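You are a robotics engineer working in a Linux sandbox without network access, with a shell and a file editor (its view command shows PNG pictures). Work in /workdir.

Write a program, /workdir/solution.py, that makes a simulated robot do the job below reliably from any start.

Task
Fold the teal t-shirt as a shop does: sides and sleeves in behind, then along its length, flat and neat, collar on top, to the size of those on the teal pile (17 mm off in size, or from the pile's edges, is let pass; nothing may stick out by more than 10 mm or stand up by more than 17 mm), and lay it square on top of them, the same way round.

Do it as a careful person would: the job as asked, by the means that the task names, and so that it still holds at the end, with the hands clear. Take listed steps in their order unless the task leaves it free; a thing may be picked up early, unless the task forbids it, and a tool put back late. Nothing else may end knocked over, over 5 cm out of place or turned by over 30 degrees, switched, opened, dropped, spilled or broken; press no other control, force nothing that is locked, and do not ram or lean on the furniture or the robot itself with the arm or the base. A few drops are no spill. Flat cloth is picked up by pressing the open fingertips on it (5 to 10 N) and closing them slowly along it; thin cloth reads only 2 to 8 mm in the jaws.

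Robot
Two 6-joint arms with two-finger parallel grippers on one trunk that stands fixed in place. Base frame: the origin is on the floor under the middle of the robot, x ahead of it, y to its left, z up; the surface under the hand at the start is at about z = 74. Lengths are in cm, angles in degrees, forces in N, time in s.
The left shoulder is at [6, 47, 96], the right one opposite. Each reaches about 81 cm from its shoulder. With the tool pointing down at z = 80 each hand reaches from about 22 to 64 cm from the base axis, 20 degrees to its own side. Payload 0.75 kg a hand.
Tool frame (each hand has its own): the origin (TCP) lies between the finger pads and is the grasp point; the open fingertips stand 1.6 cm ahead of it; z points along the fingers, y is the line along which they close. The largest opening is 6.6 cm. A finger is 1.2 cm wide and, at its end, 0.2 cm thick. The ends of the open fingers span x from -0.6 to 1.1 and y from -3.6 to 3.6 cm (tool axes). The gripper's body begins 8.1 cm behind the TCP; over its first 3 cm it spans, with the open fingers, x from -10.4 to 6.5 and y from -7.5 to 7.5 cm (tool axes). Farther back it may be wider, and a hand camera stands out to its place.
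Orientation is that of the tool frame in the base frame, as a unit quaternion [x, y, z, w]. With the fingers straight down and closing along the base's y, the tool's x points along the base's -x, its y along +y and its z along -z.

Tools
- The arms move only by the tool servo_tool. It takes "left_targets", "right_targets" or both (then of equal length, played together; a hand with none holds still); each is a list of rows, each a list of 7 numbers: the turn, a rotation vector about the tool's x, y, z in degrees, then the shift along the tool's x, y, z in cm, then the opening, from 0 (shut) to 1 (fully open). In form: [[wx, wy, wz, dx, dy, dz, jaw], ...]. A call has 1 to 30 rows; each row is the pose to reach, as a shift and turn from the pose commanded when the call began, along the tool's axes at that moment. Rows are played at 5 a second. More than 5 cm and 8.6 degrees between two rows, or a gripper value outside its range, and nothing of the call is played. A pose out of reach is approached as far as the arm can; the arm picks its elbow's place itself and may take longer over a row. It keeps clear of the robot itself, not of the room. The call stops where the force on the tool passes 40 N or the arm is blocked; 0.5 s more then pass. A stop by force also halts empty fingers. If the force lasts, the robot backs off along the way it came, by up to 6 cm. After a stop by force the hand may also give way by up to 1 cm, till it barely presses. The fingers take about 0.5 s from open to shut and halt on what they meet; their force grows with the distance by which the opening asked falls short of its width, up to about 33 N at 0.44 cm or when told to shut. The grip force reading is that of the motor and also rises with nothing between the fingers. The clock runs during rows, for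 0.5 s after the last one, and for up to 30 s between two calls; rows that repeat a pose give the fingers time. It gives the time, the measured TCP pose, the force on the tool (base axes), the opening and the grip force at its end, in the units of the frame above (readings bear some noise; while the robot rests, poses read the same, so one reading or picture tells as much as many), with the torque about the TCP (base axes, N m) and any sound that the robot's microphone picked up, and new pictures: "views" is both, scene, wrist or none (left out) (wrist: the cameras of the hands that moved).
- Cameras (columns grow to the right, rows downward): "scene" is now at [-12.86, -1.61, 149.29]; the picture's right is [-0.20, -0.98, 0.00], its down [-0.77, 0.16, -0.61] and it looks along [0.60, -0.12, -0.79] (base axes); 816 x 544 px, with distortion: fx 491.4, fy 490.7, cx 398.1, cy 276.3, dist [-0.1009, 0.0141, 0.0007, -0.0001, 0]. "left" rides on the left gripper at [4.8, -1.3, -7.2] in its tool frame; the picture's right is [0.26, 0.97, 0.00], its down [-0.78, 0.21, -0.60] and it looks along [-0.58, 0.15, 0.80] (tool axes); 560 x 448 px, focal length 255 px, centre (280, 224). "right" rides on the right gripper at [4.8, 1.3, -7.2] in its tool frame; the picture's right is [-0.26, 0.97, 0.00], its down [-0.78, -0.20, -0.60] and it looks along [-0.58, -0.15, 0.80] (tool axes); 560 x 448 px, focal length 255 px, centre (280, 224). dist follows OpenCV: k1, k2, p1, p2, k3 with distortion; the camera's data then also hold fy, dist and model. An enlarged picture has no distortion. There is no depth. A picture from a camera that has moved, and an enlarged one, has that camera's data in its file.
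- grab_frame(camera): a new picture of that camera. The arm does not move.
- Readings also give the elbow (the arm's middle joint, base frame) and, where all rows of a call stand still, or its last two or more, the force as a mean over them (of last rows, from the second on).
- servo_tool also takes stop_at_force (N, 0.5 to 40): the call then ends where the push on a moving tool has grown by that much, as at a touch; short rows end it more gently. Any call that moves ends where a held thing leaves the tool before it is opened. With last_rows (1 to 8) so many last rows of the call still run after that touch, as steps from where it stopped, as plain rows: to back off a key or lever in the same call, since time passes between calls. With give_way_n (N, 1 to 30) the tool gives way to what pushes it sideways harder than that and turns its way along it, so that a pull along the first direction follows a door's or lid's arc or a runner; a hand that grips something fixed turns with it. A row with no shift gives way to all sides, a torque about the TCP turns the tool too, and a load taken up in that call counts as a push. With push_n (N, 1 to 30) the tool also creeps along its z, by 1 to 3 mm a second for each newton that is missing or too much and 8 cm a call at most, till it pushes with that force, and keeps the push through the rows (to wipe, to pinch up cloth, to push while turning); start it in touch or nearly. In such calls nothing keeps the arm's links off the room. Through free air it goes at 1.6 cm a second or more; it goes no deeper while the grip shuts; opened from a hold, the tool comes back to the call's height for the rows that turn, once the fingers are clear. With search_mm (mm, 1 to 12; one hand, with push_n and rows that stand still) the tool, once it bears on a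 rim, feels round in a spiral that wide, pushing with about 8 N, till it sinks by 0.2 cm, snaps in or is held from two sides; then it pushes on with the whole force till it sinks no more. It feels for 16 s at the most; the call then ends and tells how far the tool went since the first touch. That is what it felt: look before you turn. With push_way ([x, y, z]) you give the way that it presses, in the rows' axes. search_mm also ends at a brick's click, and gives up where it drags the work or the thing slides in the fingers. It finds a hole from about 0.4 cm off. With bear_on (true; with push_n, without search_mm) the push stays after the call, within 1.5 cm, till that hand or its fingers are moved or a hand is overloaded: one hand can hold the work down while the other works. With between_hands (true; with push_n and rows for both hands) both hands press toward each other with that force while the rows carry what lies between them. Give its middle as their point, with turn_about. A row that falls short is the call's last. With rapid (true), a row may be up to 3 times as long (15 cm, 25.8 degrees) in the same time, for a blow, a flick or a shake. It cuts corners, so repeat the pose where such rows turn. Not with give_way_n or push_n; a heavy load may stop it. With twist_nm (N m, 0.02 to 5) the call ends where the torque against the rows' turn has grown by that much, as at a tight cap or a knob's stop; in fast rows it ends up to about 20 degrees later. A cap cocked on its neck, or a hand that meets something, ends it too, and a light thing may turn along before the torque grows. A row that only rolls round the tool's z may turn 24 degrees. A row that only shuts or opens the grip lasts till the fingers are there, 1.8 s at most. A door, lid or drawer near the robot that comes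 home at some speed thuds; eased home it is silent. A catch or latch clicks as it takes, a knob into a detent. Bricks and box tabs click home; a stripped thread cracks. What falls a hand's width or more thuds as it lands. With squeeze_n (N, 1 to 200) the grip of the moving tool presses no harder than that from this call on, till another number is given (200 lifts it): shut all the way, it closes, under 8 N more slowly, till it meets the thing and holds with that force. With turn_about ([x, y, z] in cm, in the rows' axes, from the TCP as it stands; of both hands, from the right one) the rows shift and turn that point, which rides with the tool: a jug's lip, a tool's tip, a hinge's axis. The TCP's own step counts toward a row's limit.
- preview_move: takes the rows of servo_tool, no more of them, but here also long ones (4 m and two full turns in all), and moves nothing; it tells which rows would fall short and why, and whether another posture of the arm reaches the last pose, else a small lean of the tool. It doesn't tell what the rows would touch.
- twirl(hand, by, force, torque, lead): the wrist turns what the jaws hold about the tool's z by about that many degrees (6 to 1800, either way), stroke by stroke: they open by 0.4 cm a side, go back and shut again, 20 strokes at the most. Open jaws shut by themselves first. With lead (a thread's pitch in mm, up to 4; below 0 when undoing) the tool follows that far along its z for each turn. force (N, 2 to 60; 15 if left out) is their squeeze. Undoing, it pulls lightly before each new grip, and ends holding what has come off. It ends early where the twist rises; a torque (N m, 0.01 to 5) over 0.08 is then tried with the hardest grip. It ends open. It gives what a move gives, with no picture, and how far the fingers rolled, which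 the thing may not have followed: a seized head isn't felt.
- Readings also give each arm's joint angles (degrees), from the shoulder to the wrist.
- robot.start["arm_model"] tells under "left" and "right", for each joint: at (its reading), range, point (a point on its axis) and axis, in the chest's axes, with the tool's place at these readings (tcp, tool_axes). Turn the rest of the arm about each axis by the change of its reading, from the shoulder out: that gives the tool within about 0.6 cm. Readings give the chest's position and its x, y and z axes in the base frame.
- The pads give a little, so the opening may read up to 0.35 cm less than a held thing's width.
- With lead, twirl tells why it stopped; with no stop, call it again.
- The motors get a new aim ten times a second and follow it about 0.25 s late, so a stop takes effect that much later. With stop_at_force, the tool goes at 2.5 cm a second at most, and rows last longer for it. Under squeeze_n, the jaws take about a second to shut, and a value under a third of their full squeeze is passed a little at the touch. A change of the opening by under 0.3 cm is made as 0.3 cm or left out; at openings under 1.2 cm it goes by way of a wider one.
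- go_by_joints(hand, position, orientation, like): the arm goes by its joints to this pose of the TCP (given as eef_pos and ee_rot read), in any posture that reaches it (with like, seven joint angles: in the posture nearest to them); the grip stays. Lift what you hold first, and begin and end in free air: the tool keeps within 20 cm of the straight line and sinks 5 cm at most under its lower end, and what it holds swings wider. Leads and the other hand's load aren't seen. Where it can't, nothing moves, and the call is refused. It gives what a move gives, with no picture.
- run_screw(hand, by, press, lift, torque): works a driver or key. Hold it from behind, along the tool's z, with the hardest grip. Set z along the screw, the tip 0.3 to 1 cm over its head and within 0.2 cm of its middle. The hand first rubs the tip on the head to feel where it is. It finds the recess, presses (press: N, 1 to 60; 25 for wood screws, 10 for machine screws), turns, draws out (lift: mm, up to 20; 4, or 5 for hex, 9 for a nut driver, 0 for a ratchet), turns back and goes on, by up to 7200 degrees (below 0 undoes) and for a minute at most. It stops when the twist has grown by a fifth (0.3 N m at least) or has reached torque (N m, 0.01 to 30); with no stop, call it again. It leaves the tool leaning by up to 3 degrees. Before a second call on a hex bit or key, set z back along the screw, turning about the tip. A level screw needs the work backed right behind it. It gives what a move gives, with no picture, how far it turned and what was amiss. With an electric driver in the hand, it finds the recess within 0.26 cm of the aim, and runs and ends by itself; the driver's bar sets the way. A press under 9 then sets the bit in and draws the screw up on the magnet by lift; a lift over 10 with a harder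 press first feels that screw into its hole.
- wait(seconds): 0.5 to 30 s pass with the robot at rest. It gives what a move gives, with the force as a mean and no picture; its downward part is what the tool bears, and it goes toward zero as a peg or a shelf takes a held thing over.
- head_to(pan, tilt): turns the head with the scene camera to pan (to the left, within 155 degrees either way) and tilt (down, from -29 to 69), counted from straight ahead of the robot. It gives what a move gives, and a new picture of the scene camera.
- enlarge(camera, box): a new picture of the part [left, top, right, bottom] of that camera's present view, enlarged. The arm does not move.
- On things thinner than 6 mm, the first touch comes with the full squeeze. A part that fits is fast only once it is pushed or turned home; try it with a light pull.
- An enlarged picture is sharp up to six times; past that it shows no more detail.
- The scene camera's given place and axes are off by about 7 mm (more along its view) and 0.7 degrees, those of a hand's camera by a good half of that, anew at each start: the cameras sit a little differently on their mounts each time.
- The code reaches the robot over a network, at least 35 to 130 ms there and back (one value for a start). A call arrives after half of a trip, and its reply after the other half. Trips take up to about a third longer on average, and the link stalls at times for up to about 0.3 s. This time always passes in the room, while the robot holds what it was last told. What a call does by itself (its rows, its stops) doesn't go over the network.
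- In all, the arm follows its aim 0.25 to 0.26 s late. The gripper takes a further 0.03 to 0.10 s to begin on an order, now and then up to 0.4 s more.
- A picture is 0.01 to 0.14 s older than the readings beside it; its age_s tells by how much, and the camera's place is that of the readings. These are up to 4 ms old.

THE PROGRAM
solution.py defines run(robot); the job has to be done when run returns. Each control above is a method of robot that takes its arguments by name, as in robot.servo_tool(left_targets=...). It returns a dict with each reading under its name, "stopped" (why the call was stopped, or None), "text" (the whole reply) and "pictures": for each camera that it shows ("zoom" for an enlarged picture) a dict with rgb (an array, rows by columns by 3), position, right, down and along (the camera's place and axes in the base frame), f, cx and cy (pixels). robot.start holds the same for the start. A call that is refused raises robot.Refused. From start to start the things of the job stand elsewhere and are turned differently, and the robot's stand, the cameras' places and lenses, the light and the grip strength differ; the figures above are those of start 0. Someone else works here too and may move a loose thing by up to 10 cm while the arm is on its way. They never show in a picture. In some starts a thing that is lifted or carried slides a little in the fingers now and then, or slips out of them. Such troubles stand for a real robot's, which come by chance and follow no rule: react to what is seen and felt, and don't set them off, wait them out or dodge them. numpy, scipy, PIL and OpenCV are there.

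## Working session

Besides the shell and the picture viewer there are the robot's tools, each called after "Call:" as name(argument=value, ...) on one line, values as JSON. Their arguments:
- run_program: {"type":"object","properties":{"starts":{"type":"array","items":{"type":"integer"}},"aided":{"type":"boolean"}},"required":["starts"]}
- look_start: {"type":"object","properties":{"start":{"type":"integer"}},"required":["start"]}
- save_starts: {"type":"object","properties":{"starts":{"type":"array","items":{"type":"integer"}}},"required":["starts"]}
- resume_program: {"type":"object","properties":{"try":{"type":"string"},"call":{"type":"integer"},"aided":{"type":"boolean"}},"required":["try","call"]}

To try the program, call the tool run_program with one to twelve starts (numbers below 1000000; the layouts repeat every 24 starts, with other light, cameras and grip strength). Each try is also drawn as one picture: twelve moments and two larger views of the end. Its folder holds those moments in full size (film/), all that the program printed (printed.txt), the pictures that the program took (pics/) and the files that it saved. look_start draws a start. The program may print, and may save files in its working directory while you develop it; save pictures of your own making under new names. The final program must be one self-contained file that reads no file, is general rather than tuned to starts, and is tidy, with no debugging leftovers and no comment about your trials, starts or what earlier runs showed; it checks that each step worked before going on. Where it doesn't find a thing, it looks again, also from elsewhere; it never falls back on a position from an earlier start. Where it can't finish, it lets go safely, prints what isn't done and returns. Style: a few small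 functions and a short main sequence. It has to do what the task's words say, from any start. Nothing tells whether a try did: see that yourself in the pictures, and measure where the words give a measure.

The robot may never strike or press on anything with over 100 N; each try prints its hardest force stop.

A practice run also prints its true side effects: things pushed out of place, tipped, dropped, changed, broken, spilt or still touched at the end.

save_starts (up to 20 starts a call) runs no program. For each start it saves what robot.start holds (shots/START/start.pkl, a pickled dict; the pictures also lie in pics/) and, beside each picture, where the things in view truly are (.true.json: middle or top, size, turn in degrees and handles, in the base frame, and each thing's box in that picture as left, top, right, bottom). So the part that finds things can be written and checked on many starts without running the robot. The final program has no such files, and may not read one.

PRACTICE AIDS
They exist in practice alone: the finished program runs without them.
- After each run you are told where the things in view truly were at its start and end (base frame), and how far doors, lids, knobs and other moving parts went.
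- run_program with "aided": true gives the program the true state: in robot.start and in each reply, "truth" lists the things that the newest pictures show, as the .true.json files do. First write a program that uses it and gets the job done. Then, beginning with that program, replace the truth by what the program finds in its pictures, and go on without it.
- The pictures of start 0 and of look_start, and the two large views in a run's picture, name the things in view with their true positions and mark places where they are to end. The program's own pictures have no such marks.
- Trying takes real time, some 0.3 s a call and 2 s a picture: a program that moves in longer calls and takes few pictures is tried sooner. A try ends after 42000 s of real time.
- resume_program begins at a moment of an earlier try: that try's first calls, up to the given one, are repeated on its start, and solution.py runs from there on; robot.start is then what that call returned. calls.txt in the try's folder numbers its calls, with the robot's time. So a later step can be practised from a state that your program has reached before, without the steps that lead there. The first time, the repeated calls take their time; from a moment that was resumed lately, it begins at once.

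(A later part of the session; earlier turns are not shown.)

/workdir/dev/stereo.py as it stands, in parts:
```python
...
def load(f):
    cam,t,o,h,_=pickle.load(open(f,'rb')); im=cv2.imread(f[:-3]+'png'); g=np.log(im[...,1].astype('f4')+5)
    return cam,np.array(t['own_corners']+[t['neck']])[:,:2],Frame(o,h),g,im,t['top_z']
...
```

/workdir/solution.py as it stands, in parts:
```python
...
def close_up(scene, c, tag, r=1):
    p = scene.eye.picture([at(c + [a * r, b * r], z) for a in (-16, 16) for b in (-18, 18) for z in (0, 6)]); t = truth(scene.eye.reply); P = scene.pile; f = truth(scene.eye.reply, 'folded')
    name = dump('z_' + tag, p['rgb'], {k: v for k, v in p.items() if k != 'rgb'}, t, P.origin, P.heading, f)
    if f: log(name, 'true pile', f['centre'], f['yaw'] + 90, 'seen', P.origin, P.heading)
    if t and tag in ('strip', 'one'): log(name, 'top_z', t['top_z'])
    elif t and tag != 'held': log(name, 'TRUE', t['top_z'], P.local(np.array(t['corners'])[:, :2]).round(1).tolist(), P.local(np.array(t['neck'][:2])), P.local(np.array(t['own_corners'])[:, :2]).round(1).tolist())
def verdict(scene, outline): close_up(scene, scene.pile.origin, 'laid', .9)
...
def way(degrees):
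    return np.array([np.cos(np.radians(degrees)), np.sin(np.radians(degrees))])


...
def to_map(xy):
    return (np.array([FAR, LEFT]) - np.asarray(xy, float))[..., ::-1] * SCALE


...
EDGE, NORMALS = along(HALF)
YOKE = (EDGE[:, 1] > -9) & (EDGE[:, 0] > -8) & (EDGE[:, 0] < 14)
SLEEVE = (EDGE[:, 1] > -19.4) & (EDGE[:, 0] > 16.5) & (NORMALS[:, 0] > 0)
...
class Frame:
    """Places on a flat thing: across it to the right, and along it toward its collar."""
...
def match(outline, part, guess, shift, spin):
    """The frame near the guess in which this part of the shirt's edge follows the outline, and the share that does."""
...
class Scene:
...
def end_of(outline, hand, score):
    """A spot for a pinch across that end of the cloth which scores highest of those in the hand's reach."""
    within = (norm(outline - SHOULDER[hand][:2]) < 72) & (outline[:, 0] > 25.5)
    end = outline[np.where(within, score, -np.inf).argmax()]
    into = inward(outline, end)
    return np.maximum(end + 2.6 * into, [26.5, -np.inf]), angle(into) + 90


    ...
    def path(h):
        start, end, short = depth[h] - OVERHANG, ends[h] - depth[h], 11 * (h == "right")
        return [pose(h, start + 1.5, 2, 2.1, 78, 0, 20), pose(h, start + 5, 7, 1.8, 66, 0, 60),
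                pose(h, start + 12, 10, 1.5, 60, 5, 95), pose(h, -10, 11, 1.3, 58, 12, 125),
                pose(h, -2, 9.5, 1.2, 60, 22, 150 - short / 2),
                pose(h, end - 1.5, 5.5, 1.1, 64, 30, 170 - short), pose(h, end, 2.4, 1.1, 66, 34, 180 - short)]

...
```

View /workdir/tmp/a.jpg

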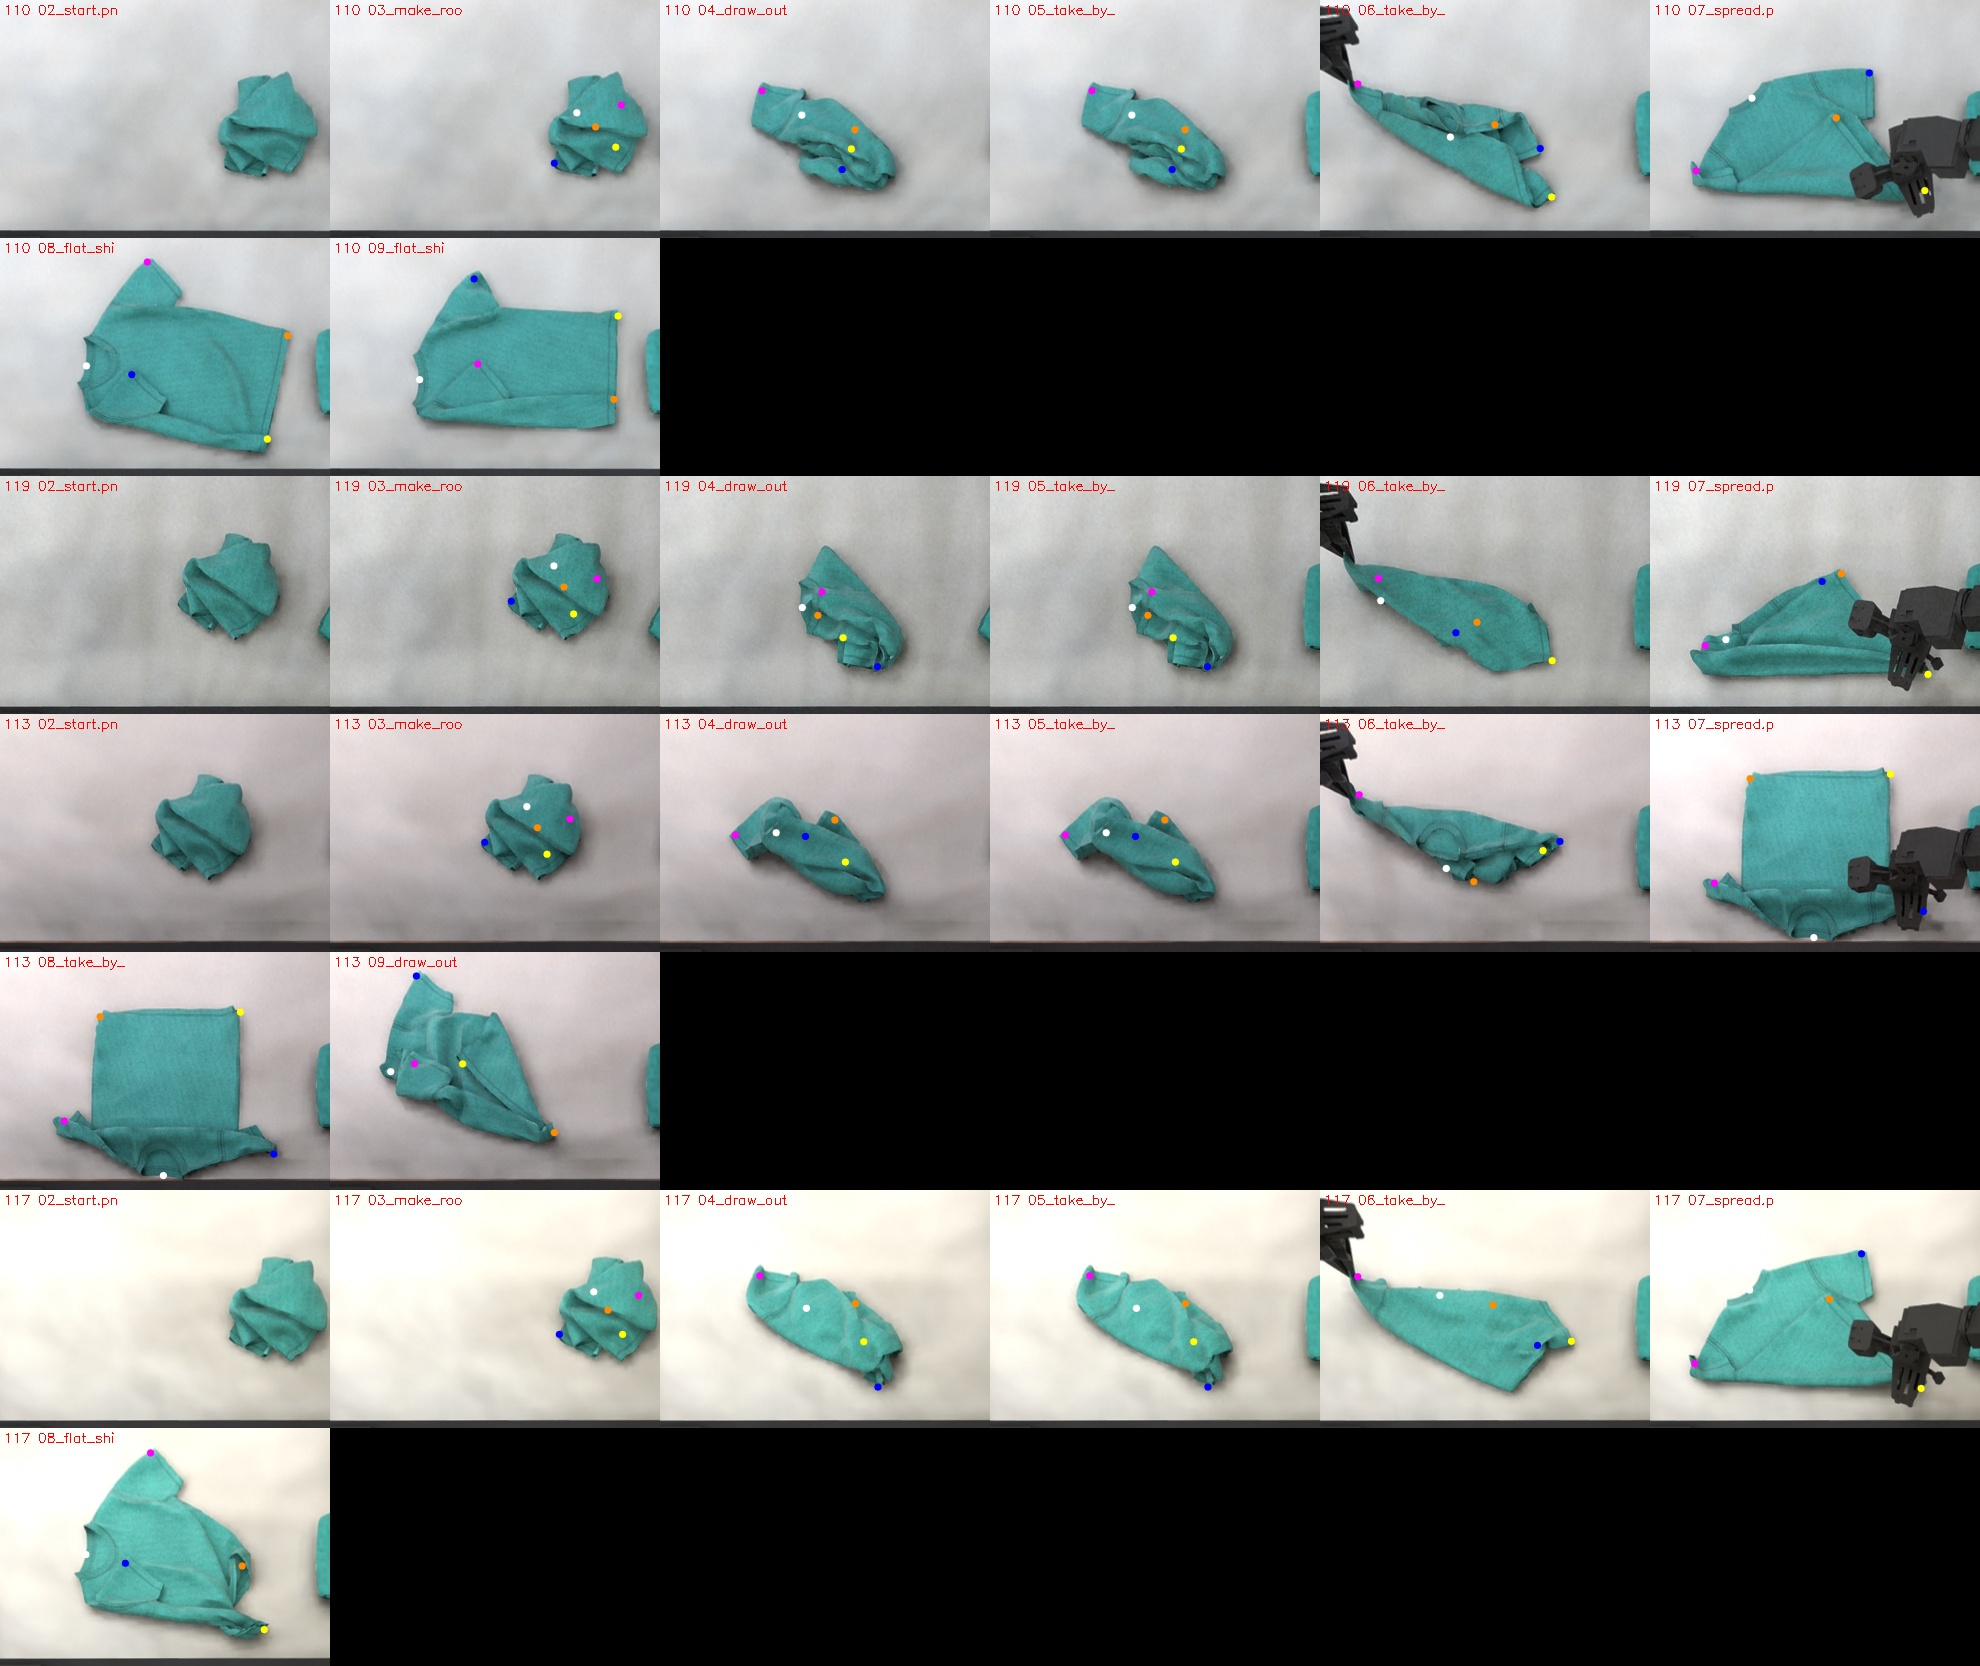

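```bash
cd /workdir; cat dev/spans.py; python3 dev/spans.py 031 034 035 | head -190
```

```text
import sys,re,glob,numpy as np
fl=lambda s:np.array(re.findall(r'-?\d+\.?\d*',s),float)
rows={}
for d in sorted(sum((glob.glob(f'/workdir/runs/{r}_*') for r in sys.argv[1:]),[])):
    L=open(d+'/log.txt').read().split('\n'); last=''
    for i,l in enumerate(L):
        if '] span' in l and L[i+1].count('|')>=2:
            sp,gap=fl(l.split('span')[1])[:2]; P={p.strip()[0]:fl(p.strip()[1:]) for p in L[i+1].split('|')[1:3]}
            u=P['l'][:2]-P['r'][:2]; u/=np.linalg.norm(u); lag=(P['r'][3:5]-P['l'][3:5])@u; F=(P['r'][7:9]-P['l'][7:9])@u/2
            res=[k for k in L[i:] if '] diag' in k or '] flat' in k or 'TROUBLE' in k][:1]
            if not res: continue
            b=res[0].split(']',1)[1]; v=fl(b); h=P['r'][2]
            if 'diag' in b: rows.setdefault('diag',[]).append((sp,f'{d[-3:]} span {sp:.1f} lag {lag:.1f} F {F:.0f} share {v[3]:.2f} head {v[2]:.0f}'))
            elif 'flat' in b and len(v)>9 and h>41.5: rows.setdefault('turn '+last,[]).append((sp,f'{d[-3:]} span {sp:.1f} gap {gap:.1f} lag {lag:.1f} F {F:.0f} low {v[3]-v[2]:.0f} {v[6]:.2f} corner {v[8]:.1f} {v[9]:.1f}'))
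        if '] diag' in l: last='diag'
        if '] flat' in l: last='flat'
for k,v in rows.items():
    print(k); v=[s for _,s in sorted(v)]
    for i in range(0,len(v),2): print('  ',' || '.join(v[i:i+2]))
diag
   116 span 33.3 lag -0.1 F -6 share 0.76 head 48 || 116 span 33.8 lag -0.2 F -6 share 0.59 head 36
   113 span 34.0 lag 0.0 F -4 share 0.44 head 20 || 118 span 36.0 lag 0.4 F -4 share 0.98 head 39
   118 span 36.0 lag 0.6 F -3 share 0.71 head 26 || 113 span 36.2 lag -0.2 F -4 share 0.76 head 34
   113 span 36.5 lag -0.2 F -4 share 0.48 head 50 || 117 span 37.2 lag -0.3 F -4 share 0.60 head 37
   114 span 37.8 lag -0.1 F -4 share 0.50 head 36 || t99 span 38.3 lag 0.2 F -4 share 0.68 head 23
   117 span 38.4 lag 0.1 F -5 share 0.35 head 47 || 108 span 38.7 lag 0.2 F -4 share 0.41 head 52
   119 span 39.1 lag 0.1 F -4 share 0.62 head 56 || 112 span 39.3 lag 0.6 F -2 share 0.91 head 30
   108 span 39.8 lag 0.1 F -3 share 0.37 head 63 || 119 span 40.1 lag 0.2 F 0 share 0.45 head 47
   113 span 40.8 lag 0.1 F -1 share 0.65 head 35 || 114 span 41.2 lag -0.2 F -4 share 0.74 head 34
   119 span 41.3 lag -0.3 F -4 share 0.77 head 36 || 112 span 41.6 lag 0.4 F -4 share 0.96 head 31
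   109 span 41.7 lag 0.3 F -2 share 0.77 head 44 || t97 span 41.8 lag -0.2 F -3 share 0.89 head 37
   112 span 42.3 lag 0.8 F 0 share 0.54 head 43 || 112 span 42.4 lag 0.5 F -4 share 0.56 head 15
   101 span 42.8 lag 0.9 F 0 share 0.79 head 27 || 116 span 42.9 lag 0.0 F -2 share 0.61 head 34
   108 span 43.0 lag -0.1 F -4 share 0.46 head 51 || 117 span 43.1 lag 0.3 F -4 share 0.80 head 52
   119 span 43.2 lag 0.2 F -3 share 0.76 head 33 || t96 span 43.3 lag 0.2 F 0 share 0.57 head 49
   119 span 43.3 lag -0.1 F -3 share 0.40 head 55 || t96 span 43.4 lag 0.0 F -2 share 0.68 head 27
   119 span 43.5 lag 0.1 F -2 share 0.73 head 19 || 116 span 43.5 lag -0.2 F -3 share 0.29 head 21
   t92 span 43.6 lag 0.1 F -2 share 0.67 head 54 || 113 span 43.7 lag 0.4 F 0 share 1.00 head 40
   118 span 43.9 lag 0.1 F -2 share 0.74 head 51 || 117 span 44.0 lag 0.1 F -4 share 0.27 head 58
   113 span 44.4 lag 0.5 F 0 share 0.74 head 26 || 109 span 44.4 lag 0.7 F 0 share 0.26 head 20
   109 span 44.5 lag 0.1 F -2 share 0.98 head 37 || 108 span 44.5 lag -0.2 F -1 share 0.50 head 51
   114 span 44.6 lag 0.3 F -2 share 0.51 head 55 || 102 span 44.6 lag 0.3 F -2 share 0.99 head 37
   119 span 44.7 lag -0.2 F -4 share 0.22 head 21 || 101 span 44.8 lag 0.3 F -2 share 0.37 head 64
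   116 span 45.0 lag 0.4 F -3 share 0.96 head 37 || t95 span 45.2 lag 0.2 F -2 share 0.59 head 44
   108 span 45.2 lag 0.4 F -1 share 0.99 head 42 || t98 span 45.3 lag 0.3 F -0 share 0.96 head 42
   t95 span 45.3 lag 0.4 F -2 share 0.79 head 53 || t92 span 45.3 lag -0.1 F -3 share 0.98 head 42
   t94 span 45.4 lag -0.2 F -2 share 1.00 head 42 || 106 span 45.5 lag -0.1 F -4 share 0.85 head 38
   108 span 45.7 lag -0.2 F -3 share 0.13 head 27 || t99 span 46.0 lag 0.5 F -0 share 0.99 head 49
   118 span 46.1 lag 0.9 F -2 share 0.73 head 21 || t99 span 46.1 lag 0.6 F -2 share 0.74 head 25
   t84 span 46.2 lag -0.1 F -0 share 1.00 head 38 || 118 span 46.2 lag 0.8 F -2 share 1.00 head 38
   115 span 46.2 lag 0.0 F -3 share 0.96 head 42 || 119 span 46.2 lag 0.1 F -3 share 0.68 head 52
   t89 span 46.3 lag 0.1 F -2 share 1.00 head 41 || t96 span 46.5 lag 0.4 F -2 share 0.32 head 26
   114 span 46.7 lag 0.0 F -2 share 0.72 head 46 || t98 span 46.7 lag 0.2 F -3 share 0.79 head 30
   t96 span 46.8 lag 0.2 F -3 share 0.77 head 44 || 118 span 46.8 lag 0.8 F -3 share 0.99 head 34
   118 span 46.8 lag -0.1 F -2 share 0.20 head 23 || 101 span 46.8 lag 0.3 F -2 share 0.44 head 28
   t87 span 46.8 lag -0.3 F -2 share 0.99 head 38 || 108 span 46.9 lag 0.3 F -0 share 0.83 head 51
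   t97 span 47.1 lag 0.1 F -2 share 0.99 head 39 || 109 span 47.1 lag 0.3 F -3 share 0.99 head 36
   t96 span 47.1 lag 0.3 F -0 share 0.61 head 39 || t91 span 47.3 lag 0.0 F -3 share 0.98 head 38
   101 span 47.3 lag 0.6 F -2 share 0.76 head 24 || 118 span 47.3 lag 0.6 F -2 share 0.24 head 33
   101 span 47.4 lag 0.0 F -4 share 0.22 head 36 || t90 span 47.4 lag 0.1 F -2 share 0.99 head 37
   101 span 47.5 lag 0.7 F -2 share 0.77 head 27 || t88 span 47.6 lag 0.2 F 0 share 0.99 head 38
   106 span 47.6 lag 0.0 F -3 share 0.99 head 42 || 111 span 47.7 lag 0.1 F -2 share 1.00 head 37
   105 span 47.7 lag 0.3 F -1 share 1.00 head 41 || 112 span 47.8 lag 0.6 F 1 share 0.98 head 40
   106 span 47.8 lag -0.3 F -3 share 0.91 head 43 || 119 span 47.8 lag 0.2 F -2 share 0.99 head 38
   t97 span 47.9 lag 0.2 F -0 share 1.00 head 36 || 104 span 47.9 lag -0.1 F -3 share 0.99 head 39
   t99 span 48.0 lag 0.2 F -2 share 0.24 head 22 || 110 span 48.0 lag 0.1 F -3 share 0.99 head 34
   t85 span 48.2 lag 0.0 F -2 share 1.00 head 39 || 100 span 48.3 lag 0.2 F 0 share 0.99 head 41
   118 span 48.4 lag 0.6 F -3 share 0.99 head 36 || t99 span 48.5 lag 0.4 F -2 share 0.40 head 56
   107 span 48.5 lag 0.2 F -2 share 1.00 head 40 || 117 span 48.6 lag 0.6 F -2 share 1.00 head 39
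   114 span 49.1 lag 0.3 F -1 share 1.00 head 38 || t87 span 49.3 lag 0.2 F -2 share 0.99 head 35
   t86 span 49.5 lag 0.3 F 1 share 0.99 head 36 || 103 span 49.9 lag 0.1 F -2 share 1.00 head 40
   116 span 49.9 lag 0.3 F -2 share 0.98 head 40 || t93 span 50.0 lag 0.0 F -1 share 0.99 head 38
turn diag
   106 span 35.0 gap 33.9 lag -0.0 F -4 low 19 0.50 corner -13.5 10.5 || 113 span 35.0 gap 30.8 lag 0.3 F -1 low -11 1.00 corner -5.3 0.9
   118 span 35.0 gap 33.8 lag 0.5 F -2 low 17 0.50 corner -5.2 8.6 || t87 span 35.0 gap 33.3 lag 0.0 F -3 low -23 0.95 corner -11.3 1.4
   t87 span 35.0 gap 33.9 lag 0.1 F -4 low 5 0.60 corner -6.1 11.4 || t94 span 35.0 gap 34.0 lag 0.3 F -1 low -17 1.00 corner -6.4 0.3
   t97 span 35.0 gap 32.3 lag 0.6 F -3 low -20 1.00 corner -6.9 0.3 || t98 span 35.0 gap 30.5 lag 1.4 F -2 low -16 0.95 corner -11.9 4.6
   t98 span 35.0 gap 33.8 lag -0.0 F -4 low -20 1.00 corner -10.0 1.6 || t99 span 35.0 gap 33.9 lag 0.0 F -4 low -4 1.00 corner -1.9 0.4
   t96 span 35.0 gap 34.0 lag 0.0 F -4 low 9 0.50 corner -6.8 23.3 || 111 span 35.0 gap 34.0 lag 0.2 F -3 low -20 1.00 corner -10.2 1.4
   114 span 35.3 gap 34.3 lag -0.1 F -2 low -27 1.00 corner -11.5 2.6 || t97 span 35.3 gap 34.3 lag 0.5 F -3 low -21 0.95 corner -10.1 -0.1
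   109 span 35.5 gap 34.5 lag 0.0 F -2 low -14 1.00 corner -4.3 0.3 || 109 span 35.5 gap 34.5 lag -0.4 F -3 low -15 0.90 corner -5.9 1.1
   104 span 35.6 gap 34.6 lag 0.0 F -4 low 0 0.97 corner -2.1 0.8 || t84 span 35.7 gap 34.7 lag -0.2 F -2 low -0 0.97 corner -1.9 0.4
   t95 span 35.7 gap 34.7 lag 0.3 F -3 low 46 0.50 corner -13.6 18.1 || 116 span 35.7 gap 34.7 lag 0.0 F -4 low 21 0.50 corner -7.9 10.6
   110 span 35.7 gap 34.7 lag 0.0 F -4 low -2 1.00 corner -1.8 -0.3 || t90 span 35.9 gap 34.9 lag -0.0 F -2 low -29 1.00 corner -9.7 1.4
   106 span 35.9 gap 34.9 lag 0.1 F -3 low -13 0.97 corner -8.0 4.0 || t88 span 36.1 gap 35.1 lag 0.2 F -4 low -13 1.00 corner -7.2 0.7
   119 span 36.2 gap 35.2 lag 0.3 F -3 low -39 0.70 corner -13.3 7.8 || 116 span 36.2 gap 35.2 lag 0.2 F -4 low 7 0.72 corner -3.9 9.6
   t91 span 36.2 gap 35.2 lag 0.3 F -3 low -1 1.00 corner -1.8 -0.5 || t97 span 36.3 gap 35.3 lag 0.3 F -2 low -11 1.00 corner -7.3 0.8
   112 span 36.4 gap 35.4 lag 0.2 F -2 low -21 1.00 corner -9.2 1.3 || 115 span 36.4 gap 35.4 lag 0.2 F -3 low -10 1.00 corner -5.2 -0.6
   t85 span 36.5 gap 35.5 lag -0.0 F -4 low -17 1.00 corner -8.1 0.8 || t93 span 36.6 gap 35.6 lag 0.2 F -4 low -22 0.97 corner -11.7 1.6
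   106 span 36.7 gap 35.7 lag 0.0 F -4 low -15 1.00 corner -6.3 0.3 || 117 span 36.7 gap 35.7 lag 0.0 F -4 low 10 0.55 corner -9.8 7.4
   107 span 36.7 gap 35.7 lag 0.3 F -2 low -16 0.97 corner -8.6 0.9 || t86 span 36.8 gap 35.8 lag 0.2 F -3 low -19 1.00 corner -8.6 0.3
   105 span 37.2 gap 36.2 lag 0.1 F -3 low -12 1.00 corner -6.8 0.4 || t92 span 37.2 gap 36.2 lag 0.0 F -3 low -12 1.00 corner -4.8 -0.3
   t89 span 37.5 gap 36.5 lag 0.4 F -2 low 0 1.00 corner -1.0 0.9 || 102 span 37.5 gap 36.5 lag 0.9 F -3 low -4 1.00 corner -1.8 0.1
   100 span 37.7 gap 36.7 lag -0.1 F -4 low -4 1.00 corner -3.1 -0.3 || 103 span 37.7 gap 36.7 lag -0.0 F -3 low -13 1.00 corner -6.4 -0.1
   108 span 37.9 gap 36.9 lag 0.2 F -3 low -10 1.00 corner -5.3 -0.8
turn flat
   109 span 34.9 gap 29.9 lag 0.7 F 0 low 28 0.90 corner 4.9 8.2 || 106 span 35.0 gap 32.7 lag -0.6 F -3 low -13 0.97 corner -4.5 -0.4
   t89 span 35.0 gap 33.9 lag 0.2 F -0 low -3 1.00 corner -0.8 3.8 || t92 span 35.0 gap 31.8 lag 0.7 F -1 low 16 1.00 corner 3.9 8.3
   t92 span 35.6 gap 34.6 lag 0.1 F 0 low 31 0.95 corner 4.2 6.7 || t94 span 35.8 gap 34.8 lag 0.3 F -1 low -32 0.70 corner -6.7 2.5
   t92 span 36.2 gap 35.2 lag 0.4 F -1 low -1 0.97 corner -3.7 2.0 || 109 span 36.3 gap 35.3 lag -0.1 F -4 low -4 0.72 corner -1.1 6.7
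   113 span 36.6 gap 35.6 lag 0.4 F -2 low 3 1.00 corner -0.6 1.1 || t97 span 37.1 gap 36.1 lag 0.5 F -3 low 4 1.00 corner -2.1 1.9
   106 span 37.1 gap 36.1 lag 0.0 F -4 low -7 1.00 corner -3.8 -0.1 || t92 span 37.7 gap 36.7 lag 0.4 F -1 low -5 1.00 corner -3.2 -0.6
```

```bash
cd /workdir; grep -n "span" -A6 runs/035_start110/log.txt | cut -c1-260 | head -40; sed -n '/^def spread/,/^def turn_over/p' dev/main_034.py; cat dev/dry.py
```

```text
64:[1312|104] span 48.02350474076334 46.02350474076334
65-  t=107.0 | l [62. 47. 36.] e[-0.1 -0.  -0.1] lean23 F[-10   0  -6] T[-0.03 -0.13 -0.08] o0.33 g24 | r [62. -1. 36.] e[-0.3  0.1 -0. ] lean63 F[-7 -6 -3] T[-0.05  0.08 -0.02] o0.41 g32
66-  t=110.7 | l [32.3 47.9  1.5] e[ 0.6 -0.6  0.4] lean12 F[1 0 2] T[ 0.01  0.12 -0.05] o0.33 g25 | r [29.  -0.   1.5] e[0.6 0.3 0.8] lean11 F[1 1 2] T[-0.09 -0.06  0.01] o0.41 g32
67-  t=112.7 | l [32.3 47.9  8.5] e[-0.6 -0.5 -0.8] lean12 F[-1  0 -4] T[-0.01 -0.09  0.  ] o3.03 g0
68-  t=114.3 | l [24. 64. 38.] e[-0.1 -0.3 -0.8] lean0 F[-2 -2 -3] T[-0.02 -0.12  0.02] o6.59 g0
69-[1891|114] look 07_spread area 847 top_z 78.0
70-[1891|114] diag [51.94 36.17] 33.59068947089373 0.9878048780487805 847.0800005865012 -125
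--
76:[2272|127] span 35.745309815887275 34.745309815887275
77-  t=130.2 | l [75.5 31.2 42. ] e[-0.1 -0.2 -0.3] lean68 F[-4  1 -1] T[ 0.03  0.19 -0.03] o0.30 g33 | r [65. -3. 42.] e[-0.1 -0.2 -0.1] lean76 F[-7 -6 -3] T[-0.05  0.12 -0.08] o0.41 g31
78-  t=134.6 | l [33.1 37.3  1.5] e[ 0.6 -0.4  0.6] lean13 F[2 0 2] T[0.11 0.07 0.  ] o0.30 g33 | r [27.5  2.   1.5] e[0.6 0.3 0.5] lean7 F[0 2 1] T[-0.04 -0.02 -0.01] o0.41 g31
79-  t=136.6 | l [33.1 37.3  8.5] e[-0.5 -0.  -0.7] lean13 F[ 0  0 -5] T[-0.03 -0.12 -0.03] o3.00 g0 | r [27.5  2.   8.5] e[ 0.1 -0.6 -1.9] lean7 F[ 0 -1 -2] T[ 0.05 -0.07  0.01] o3.00 g0
80-  t=140.2 | l [24. 64. 38.] e[-0.1 -0.1 -0.6] lean0 F[-1 -3 -4] T[ 0.09 -0.12 -0.02] o6.59 g0 | r [ 24. -64.  38.] e[-0.2  0.2 -0.6] lean0 F[-1  1 -3] T[-0.07 -0.07  0.03] o6.59 g0
81-[2534|140]   pile? [45.27 17.24] [ -13.31 1183.78    0.76]
82-[2534|140]   pile? [ 41.62 -21.84] [-85.47 396.7    0.88]
--
95:[3078|161] span 39.3 37.95721832459925
96-  t=164.2 | l [75.3 37.8 41. ] e[-0.2 -0.1 -0.5] lean62 F[-11   1  -4] T[ 0.01  0.15 -0.01] o0.33 g10 | r [64.5 -0.  41. ] e[-0.3  0.  -0.2] lean80 F[-6 -6 -2] T[-0.07  0.15 -0.03] o0.22 g33
97-  t=168.4 | l [33.8 36.5  1.5] e[ 0.5 -0.3  0.5] lean14 F[1 0 1] T[0.06 0.1  0.02] o0.33 g10 | r [26.  -2.   1.5] e[0.4 0.4 0.8] lean3 F[0 2 2] T[-0.1   0.   -0.01] o0.22 g33
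98-  t=170.4 | r [36.2 -2.7  1.2] e[-0.1  0.1  0.3] lean10 F[-6 -6  1] T[ 0.02 -0.09 -0.03] o0.22 g33
99-  t=171.2 | r [36.3 -2.8  0.9] e[-0.   0.1  0.3] lean10 F[-6 -6  1] T[-0.07 -0.04  0.04] o0.22 g33
100-  t=174.1 | l [30.8 36.5  8.5] e[-0.5  0.1 -0.7] lean14 F[ 0  0 -4] T[-0.03 -0.09 -0.05] o2.92 g0 | r [39.3 -2.8  7.9] e[-0.4 -0.3 -2.3] lean10 F[-1  0 -2] T[ 0.04 -0.12  0.01] o2.92 g0
101-  t=177.4 | l [24. 64. 38.] e[-0.2 -0.  -0.5] lean0 F[-3 -2 -4] T[ 0.09 -0.07  0.01] o6.59 g0 | r [ 24. -64.  38.] e[-0.1  0.2 -0.6] lean0 F[-2  2 -4] T[-0.01 -0.11  0.  ] o6.59 g0
def spread(scene):
    """Stretches the shirt from a sleeve to the opposite hem corner, then lays it flat by its far side."""
    arms = scene.arms
    if scene.height > PILE or scene.pile is scene.home or norm(scene.pile.origin - ASIDE.origin) > 6:
        spot = make_room(scene)
    else:
        outline = scene.look()
        spot = end_of(outline, "left", outline[:, 0] - 20 * (outline[:, 1] < 8))
    scene.take(arms.pinch, {"left": spot})
    drag(arms, (33, -3), (52, 50))
    outline = scene.look()
    scene.take(arms.pinch, {"right": end_of(outline, "right", norm(outline - [52, 50]))})
    lay(arms, (62, -1, 90), (29, 0, 86), 36, norm(arms.place("left") - arms.place("right")) + 2, 0)
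    arms.release("left")
    yoke, share = match(scene.look(), YOKE | SLEEVE, Frame((50, 37), 41), 11, 12)
    log("diag", yoke.origin, yoke.heading, share)
    need(share > 0.7 and yoke.heading > 29, "the shirt does not open")
    scene.take(arms.pinch, {"left": (yoke(12, -4.8), yoke.heading - 90)})
    turn_over(arms)


def turn_over(arms):
import sys,os,numpy as np,pickle,re,inspect,cv2,glob
n=int(sys.argv[1]); os.makedirs(f'/workdir/tmp/dry_start{n}',exist_ok=True); os.chdir(f'/workdir/tmp/dry_start{n}'); sys.path[:0]=['/workdir','/workdir/dev']
import solution as S,fake
from solution import *
S.find_fingers=lambda p,t,R: (1,*project(p,t)); S.close_up=lambda *a:0; S.dump=lambda t,*a:t
SRC=sys.argv[3] if len(sys.argv)>3 else '015_start50'
def ld(k): f=glob.glob(f'/workdir/runs/{SRC}/??_{k}.pkl')[0]; return cv2.imread(f[:-3]+'png')[...,::-1],pickle.load(open(f,'rb'))[0]
FOLDED=np.array([(0,-1.15),(2.8,-.75),(4.95,0),(5.8,-.9),(8.85,-1.9),(9,-21.8),(0,-21.8)]); CAM=np.array([-12.,0,149])
r=fake.Fake(n%24); W={'pile':Frame((54.7,-14.6),-28) if n%2 else Frame((41.6,-35),20),'flat':0,'spread':0,'top':4.2}
rng=np.random.default_rng(n); push=S.slide
def slide(a,s,e):
    F=push(a,s,e); W['pile']=Frame(F.origin+rng.normal(0,.4,2),s.heading+(F.heading-s.heading)*.87+rng.normal(0,1)); return F
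S.slide=slide; pp=S.push_pile
def push2(a,p,q):
    F=pp(a,p,q); W['pile']=Frame(F.origin+rng.normal(0,.6,2),F.heading+rng.normal(0,2)); return F
S.push_pile=push2
def views(eye):
    st=[f.function for f in inspect.stack()]; im=np.full((740,1360,3),180,'u1'); src=None; F=None
    if '__init__' in st: k='start'
    elif 'make_room' in st: k='cigar' if W.get('cig') else 'start'; W['cig']=1
    elif 'take_by_tails' in st: k='held' if W.get('tail') else 'cigar'; W['tail']=1
    elif 'take_by_hem' in st: k='cigar' if 'draw_out' in st else 'flip'
    elif 'spread' in st: k='diag' if W['spread'] or n%2 else 'cigar'; W['spread']+=1
    elif 'fold_sides' in st: k=['flip','oneside','strip'][min(W['flat'],2)]; W['flat']+=1
    else: k='strip'
    v,o=ld(k)
    if k=='strip' and 'fold_sides' not in st:
        s=Strip(o,85); P=W['pile']; F=Frame(STATION(.3,-17-s.length),90)
        if 'draw_hem_onto_pile' in st: F=Frame(P(0,-45),P.heading+180)
        if 'fold_collar_over' in st: F=Frame(P(0,-S.OVERHANG),P.heading+180)
        o=F(s.local)
        if 'line_up' in st or 'draw_hem_onto_pile' in st or 'fold_collar_over' in st: im[filled(o)]=(40,130,125)
        else: W['top']=7.5
    else: m=filled(o,.5); im[m]=v[m]
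    for z in np.linspace(0,W['top'],8):
        p=W['pile'](.94*(along(FOLDED,.2)[0]+[0,10.9])); im[filled(CAM[:2]+(p-CAM[:2])*74.7/(75-z))]=(40,130,125)
    eye.reply={}; yield im
S.Eye.views=views
def hook(name,top):
    f=getattr(S,name)
    def g(*a): r.box=W['pile']; r.top=top; f(*a); r.box=None
    setattr(S,name,g)
hook('draw_hem_onto_pile',4.5); hook('fold_collar_over',6.3); hook('pat_flat',6.3); S.height_now=lambda *a:0; S.check_result=lambda *a:0
for h in SHOULDER: r.r[h+'_ft_force']=[0,0,9]
S.ATTEMPTS=1; S.run(r); L=open('log.txt').read().split('\n'); k=[i for i,l in enumerate(L) if sys.argv[2] in l][0]
print('\n'.join(re.sub(r' e\[.*?\]| [FT]\[.*?\]| g\d+','',l)[:170] for l in L[k:] if 'pile?' not in l))
```

```bash
cd /workdir; cat > dev/apex.py <<'EOF'
import sys,glob,pickle,cv2,numpy as np,os,re
os.chdir('/workdir/tmp'); sys.path.insert(0,'/workdir')
from solution import *
ims=[]; W=240; lo,hi=int(sys.argv[1]),int(sys.argv[2])
for f in sorted(sum((glob.glob(f'/workdir/runs/{r}_*/??_spread.png')+glob.glob(f'/workdir/runs/{r}_*/??_open_up.png') for r in sys.argv[3:]),[])):
    o,t,*_=pickle.load(open(f[:-3]+'pkl','rb')); im=cv2.imread(f)
    if im[500:700,600:760].max(2).mean()>135 or np.mean(im[500:700,600:760].max(2)<60)<.05: continue
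    yoke,share=match(o,YOKE|SLEEVE,Frame((50,37),41),11,12)
    if share>.88 and yoke.heading>30: continue
    ims.append((f,o,t,im,share))
out=[]
for f,o,t,im,share in ims[lo:hi]:
    im=np.clip(im*(150/np.percentile(im[220:700,90:790,1],30)).clip(1,2),0,255).astype('u1')
    _,a=match(o,EDGE[:,1]<-29,Frame((13.5,23),180),8,12)
    if isinstance(t,dict):
        for q,c in zip(np.array(t['own_corners']+[t['neck']])[:,:2],[(0,255,255),(0,140,255),(255,0,255),(255,0,0),(255,255,255)]): cv2.circle(im,np.int32(to_map(q)),9,c,-1)
    xy,_=end_of(o,'left',o@way(25)-99*(o[:,0]<min(40,o[:,0].max()-3)))
    cv2.circle(im,np.int32(to_map(xy)),16,(0,0,255),4)
    im=cv2.resize(im[200:720,80:800],(W,W*52//72),interpolation=cv2.INTER_AREA); cv2.putText(im,f.split('start')[1][:6]+' %.2f A%.2f'%(share,a),(3,14),0,.45,(0,0,255),1); out.append(im)
print(len(ims)); out+=[out[0]*0]*(-len(out)%8)
cv2.imwrite('a.jpg',np.vstack([np.hstack(out[i:i+8]) for i in range(0,len(out),8)]))
EOF
python3 dev/apex.py 0 72 031 034 035
```

```text
62
```

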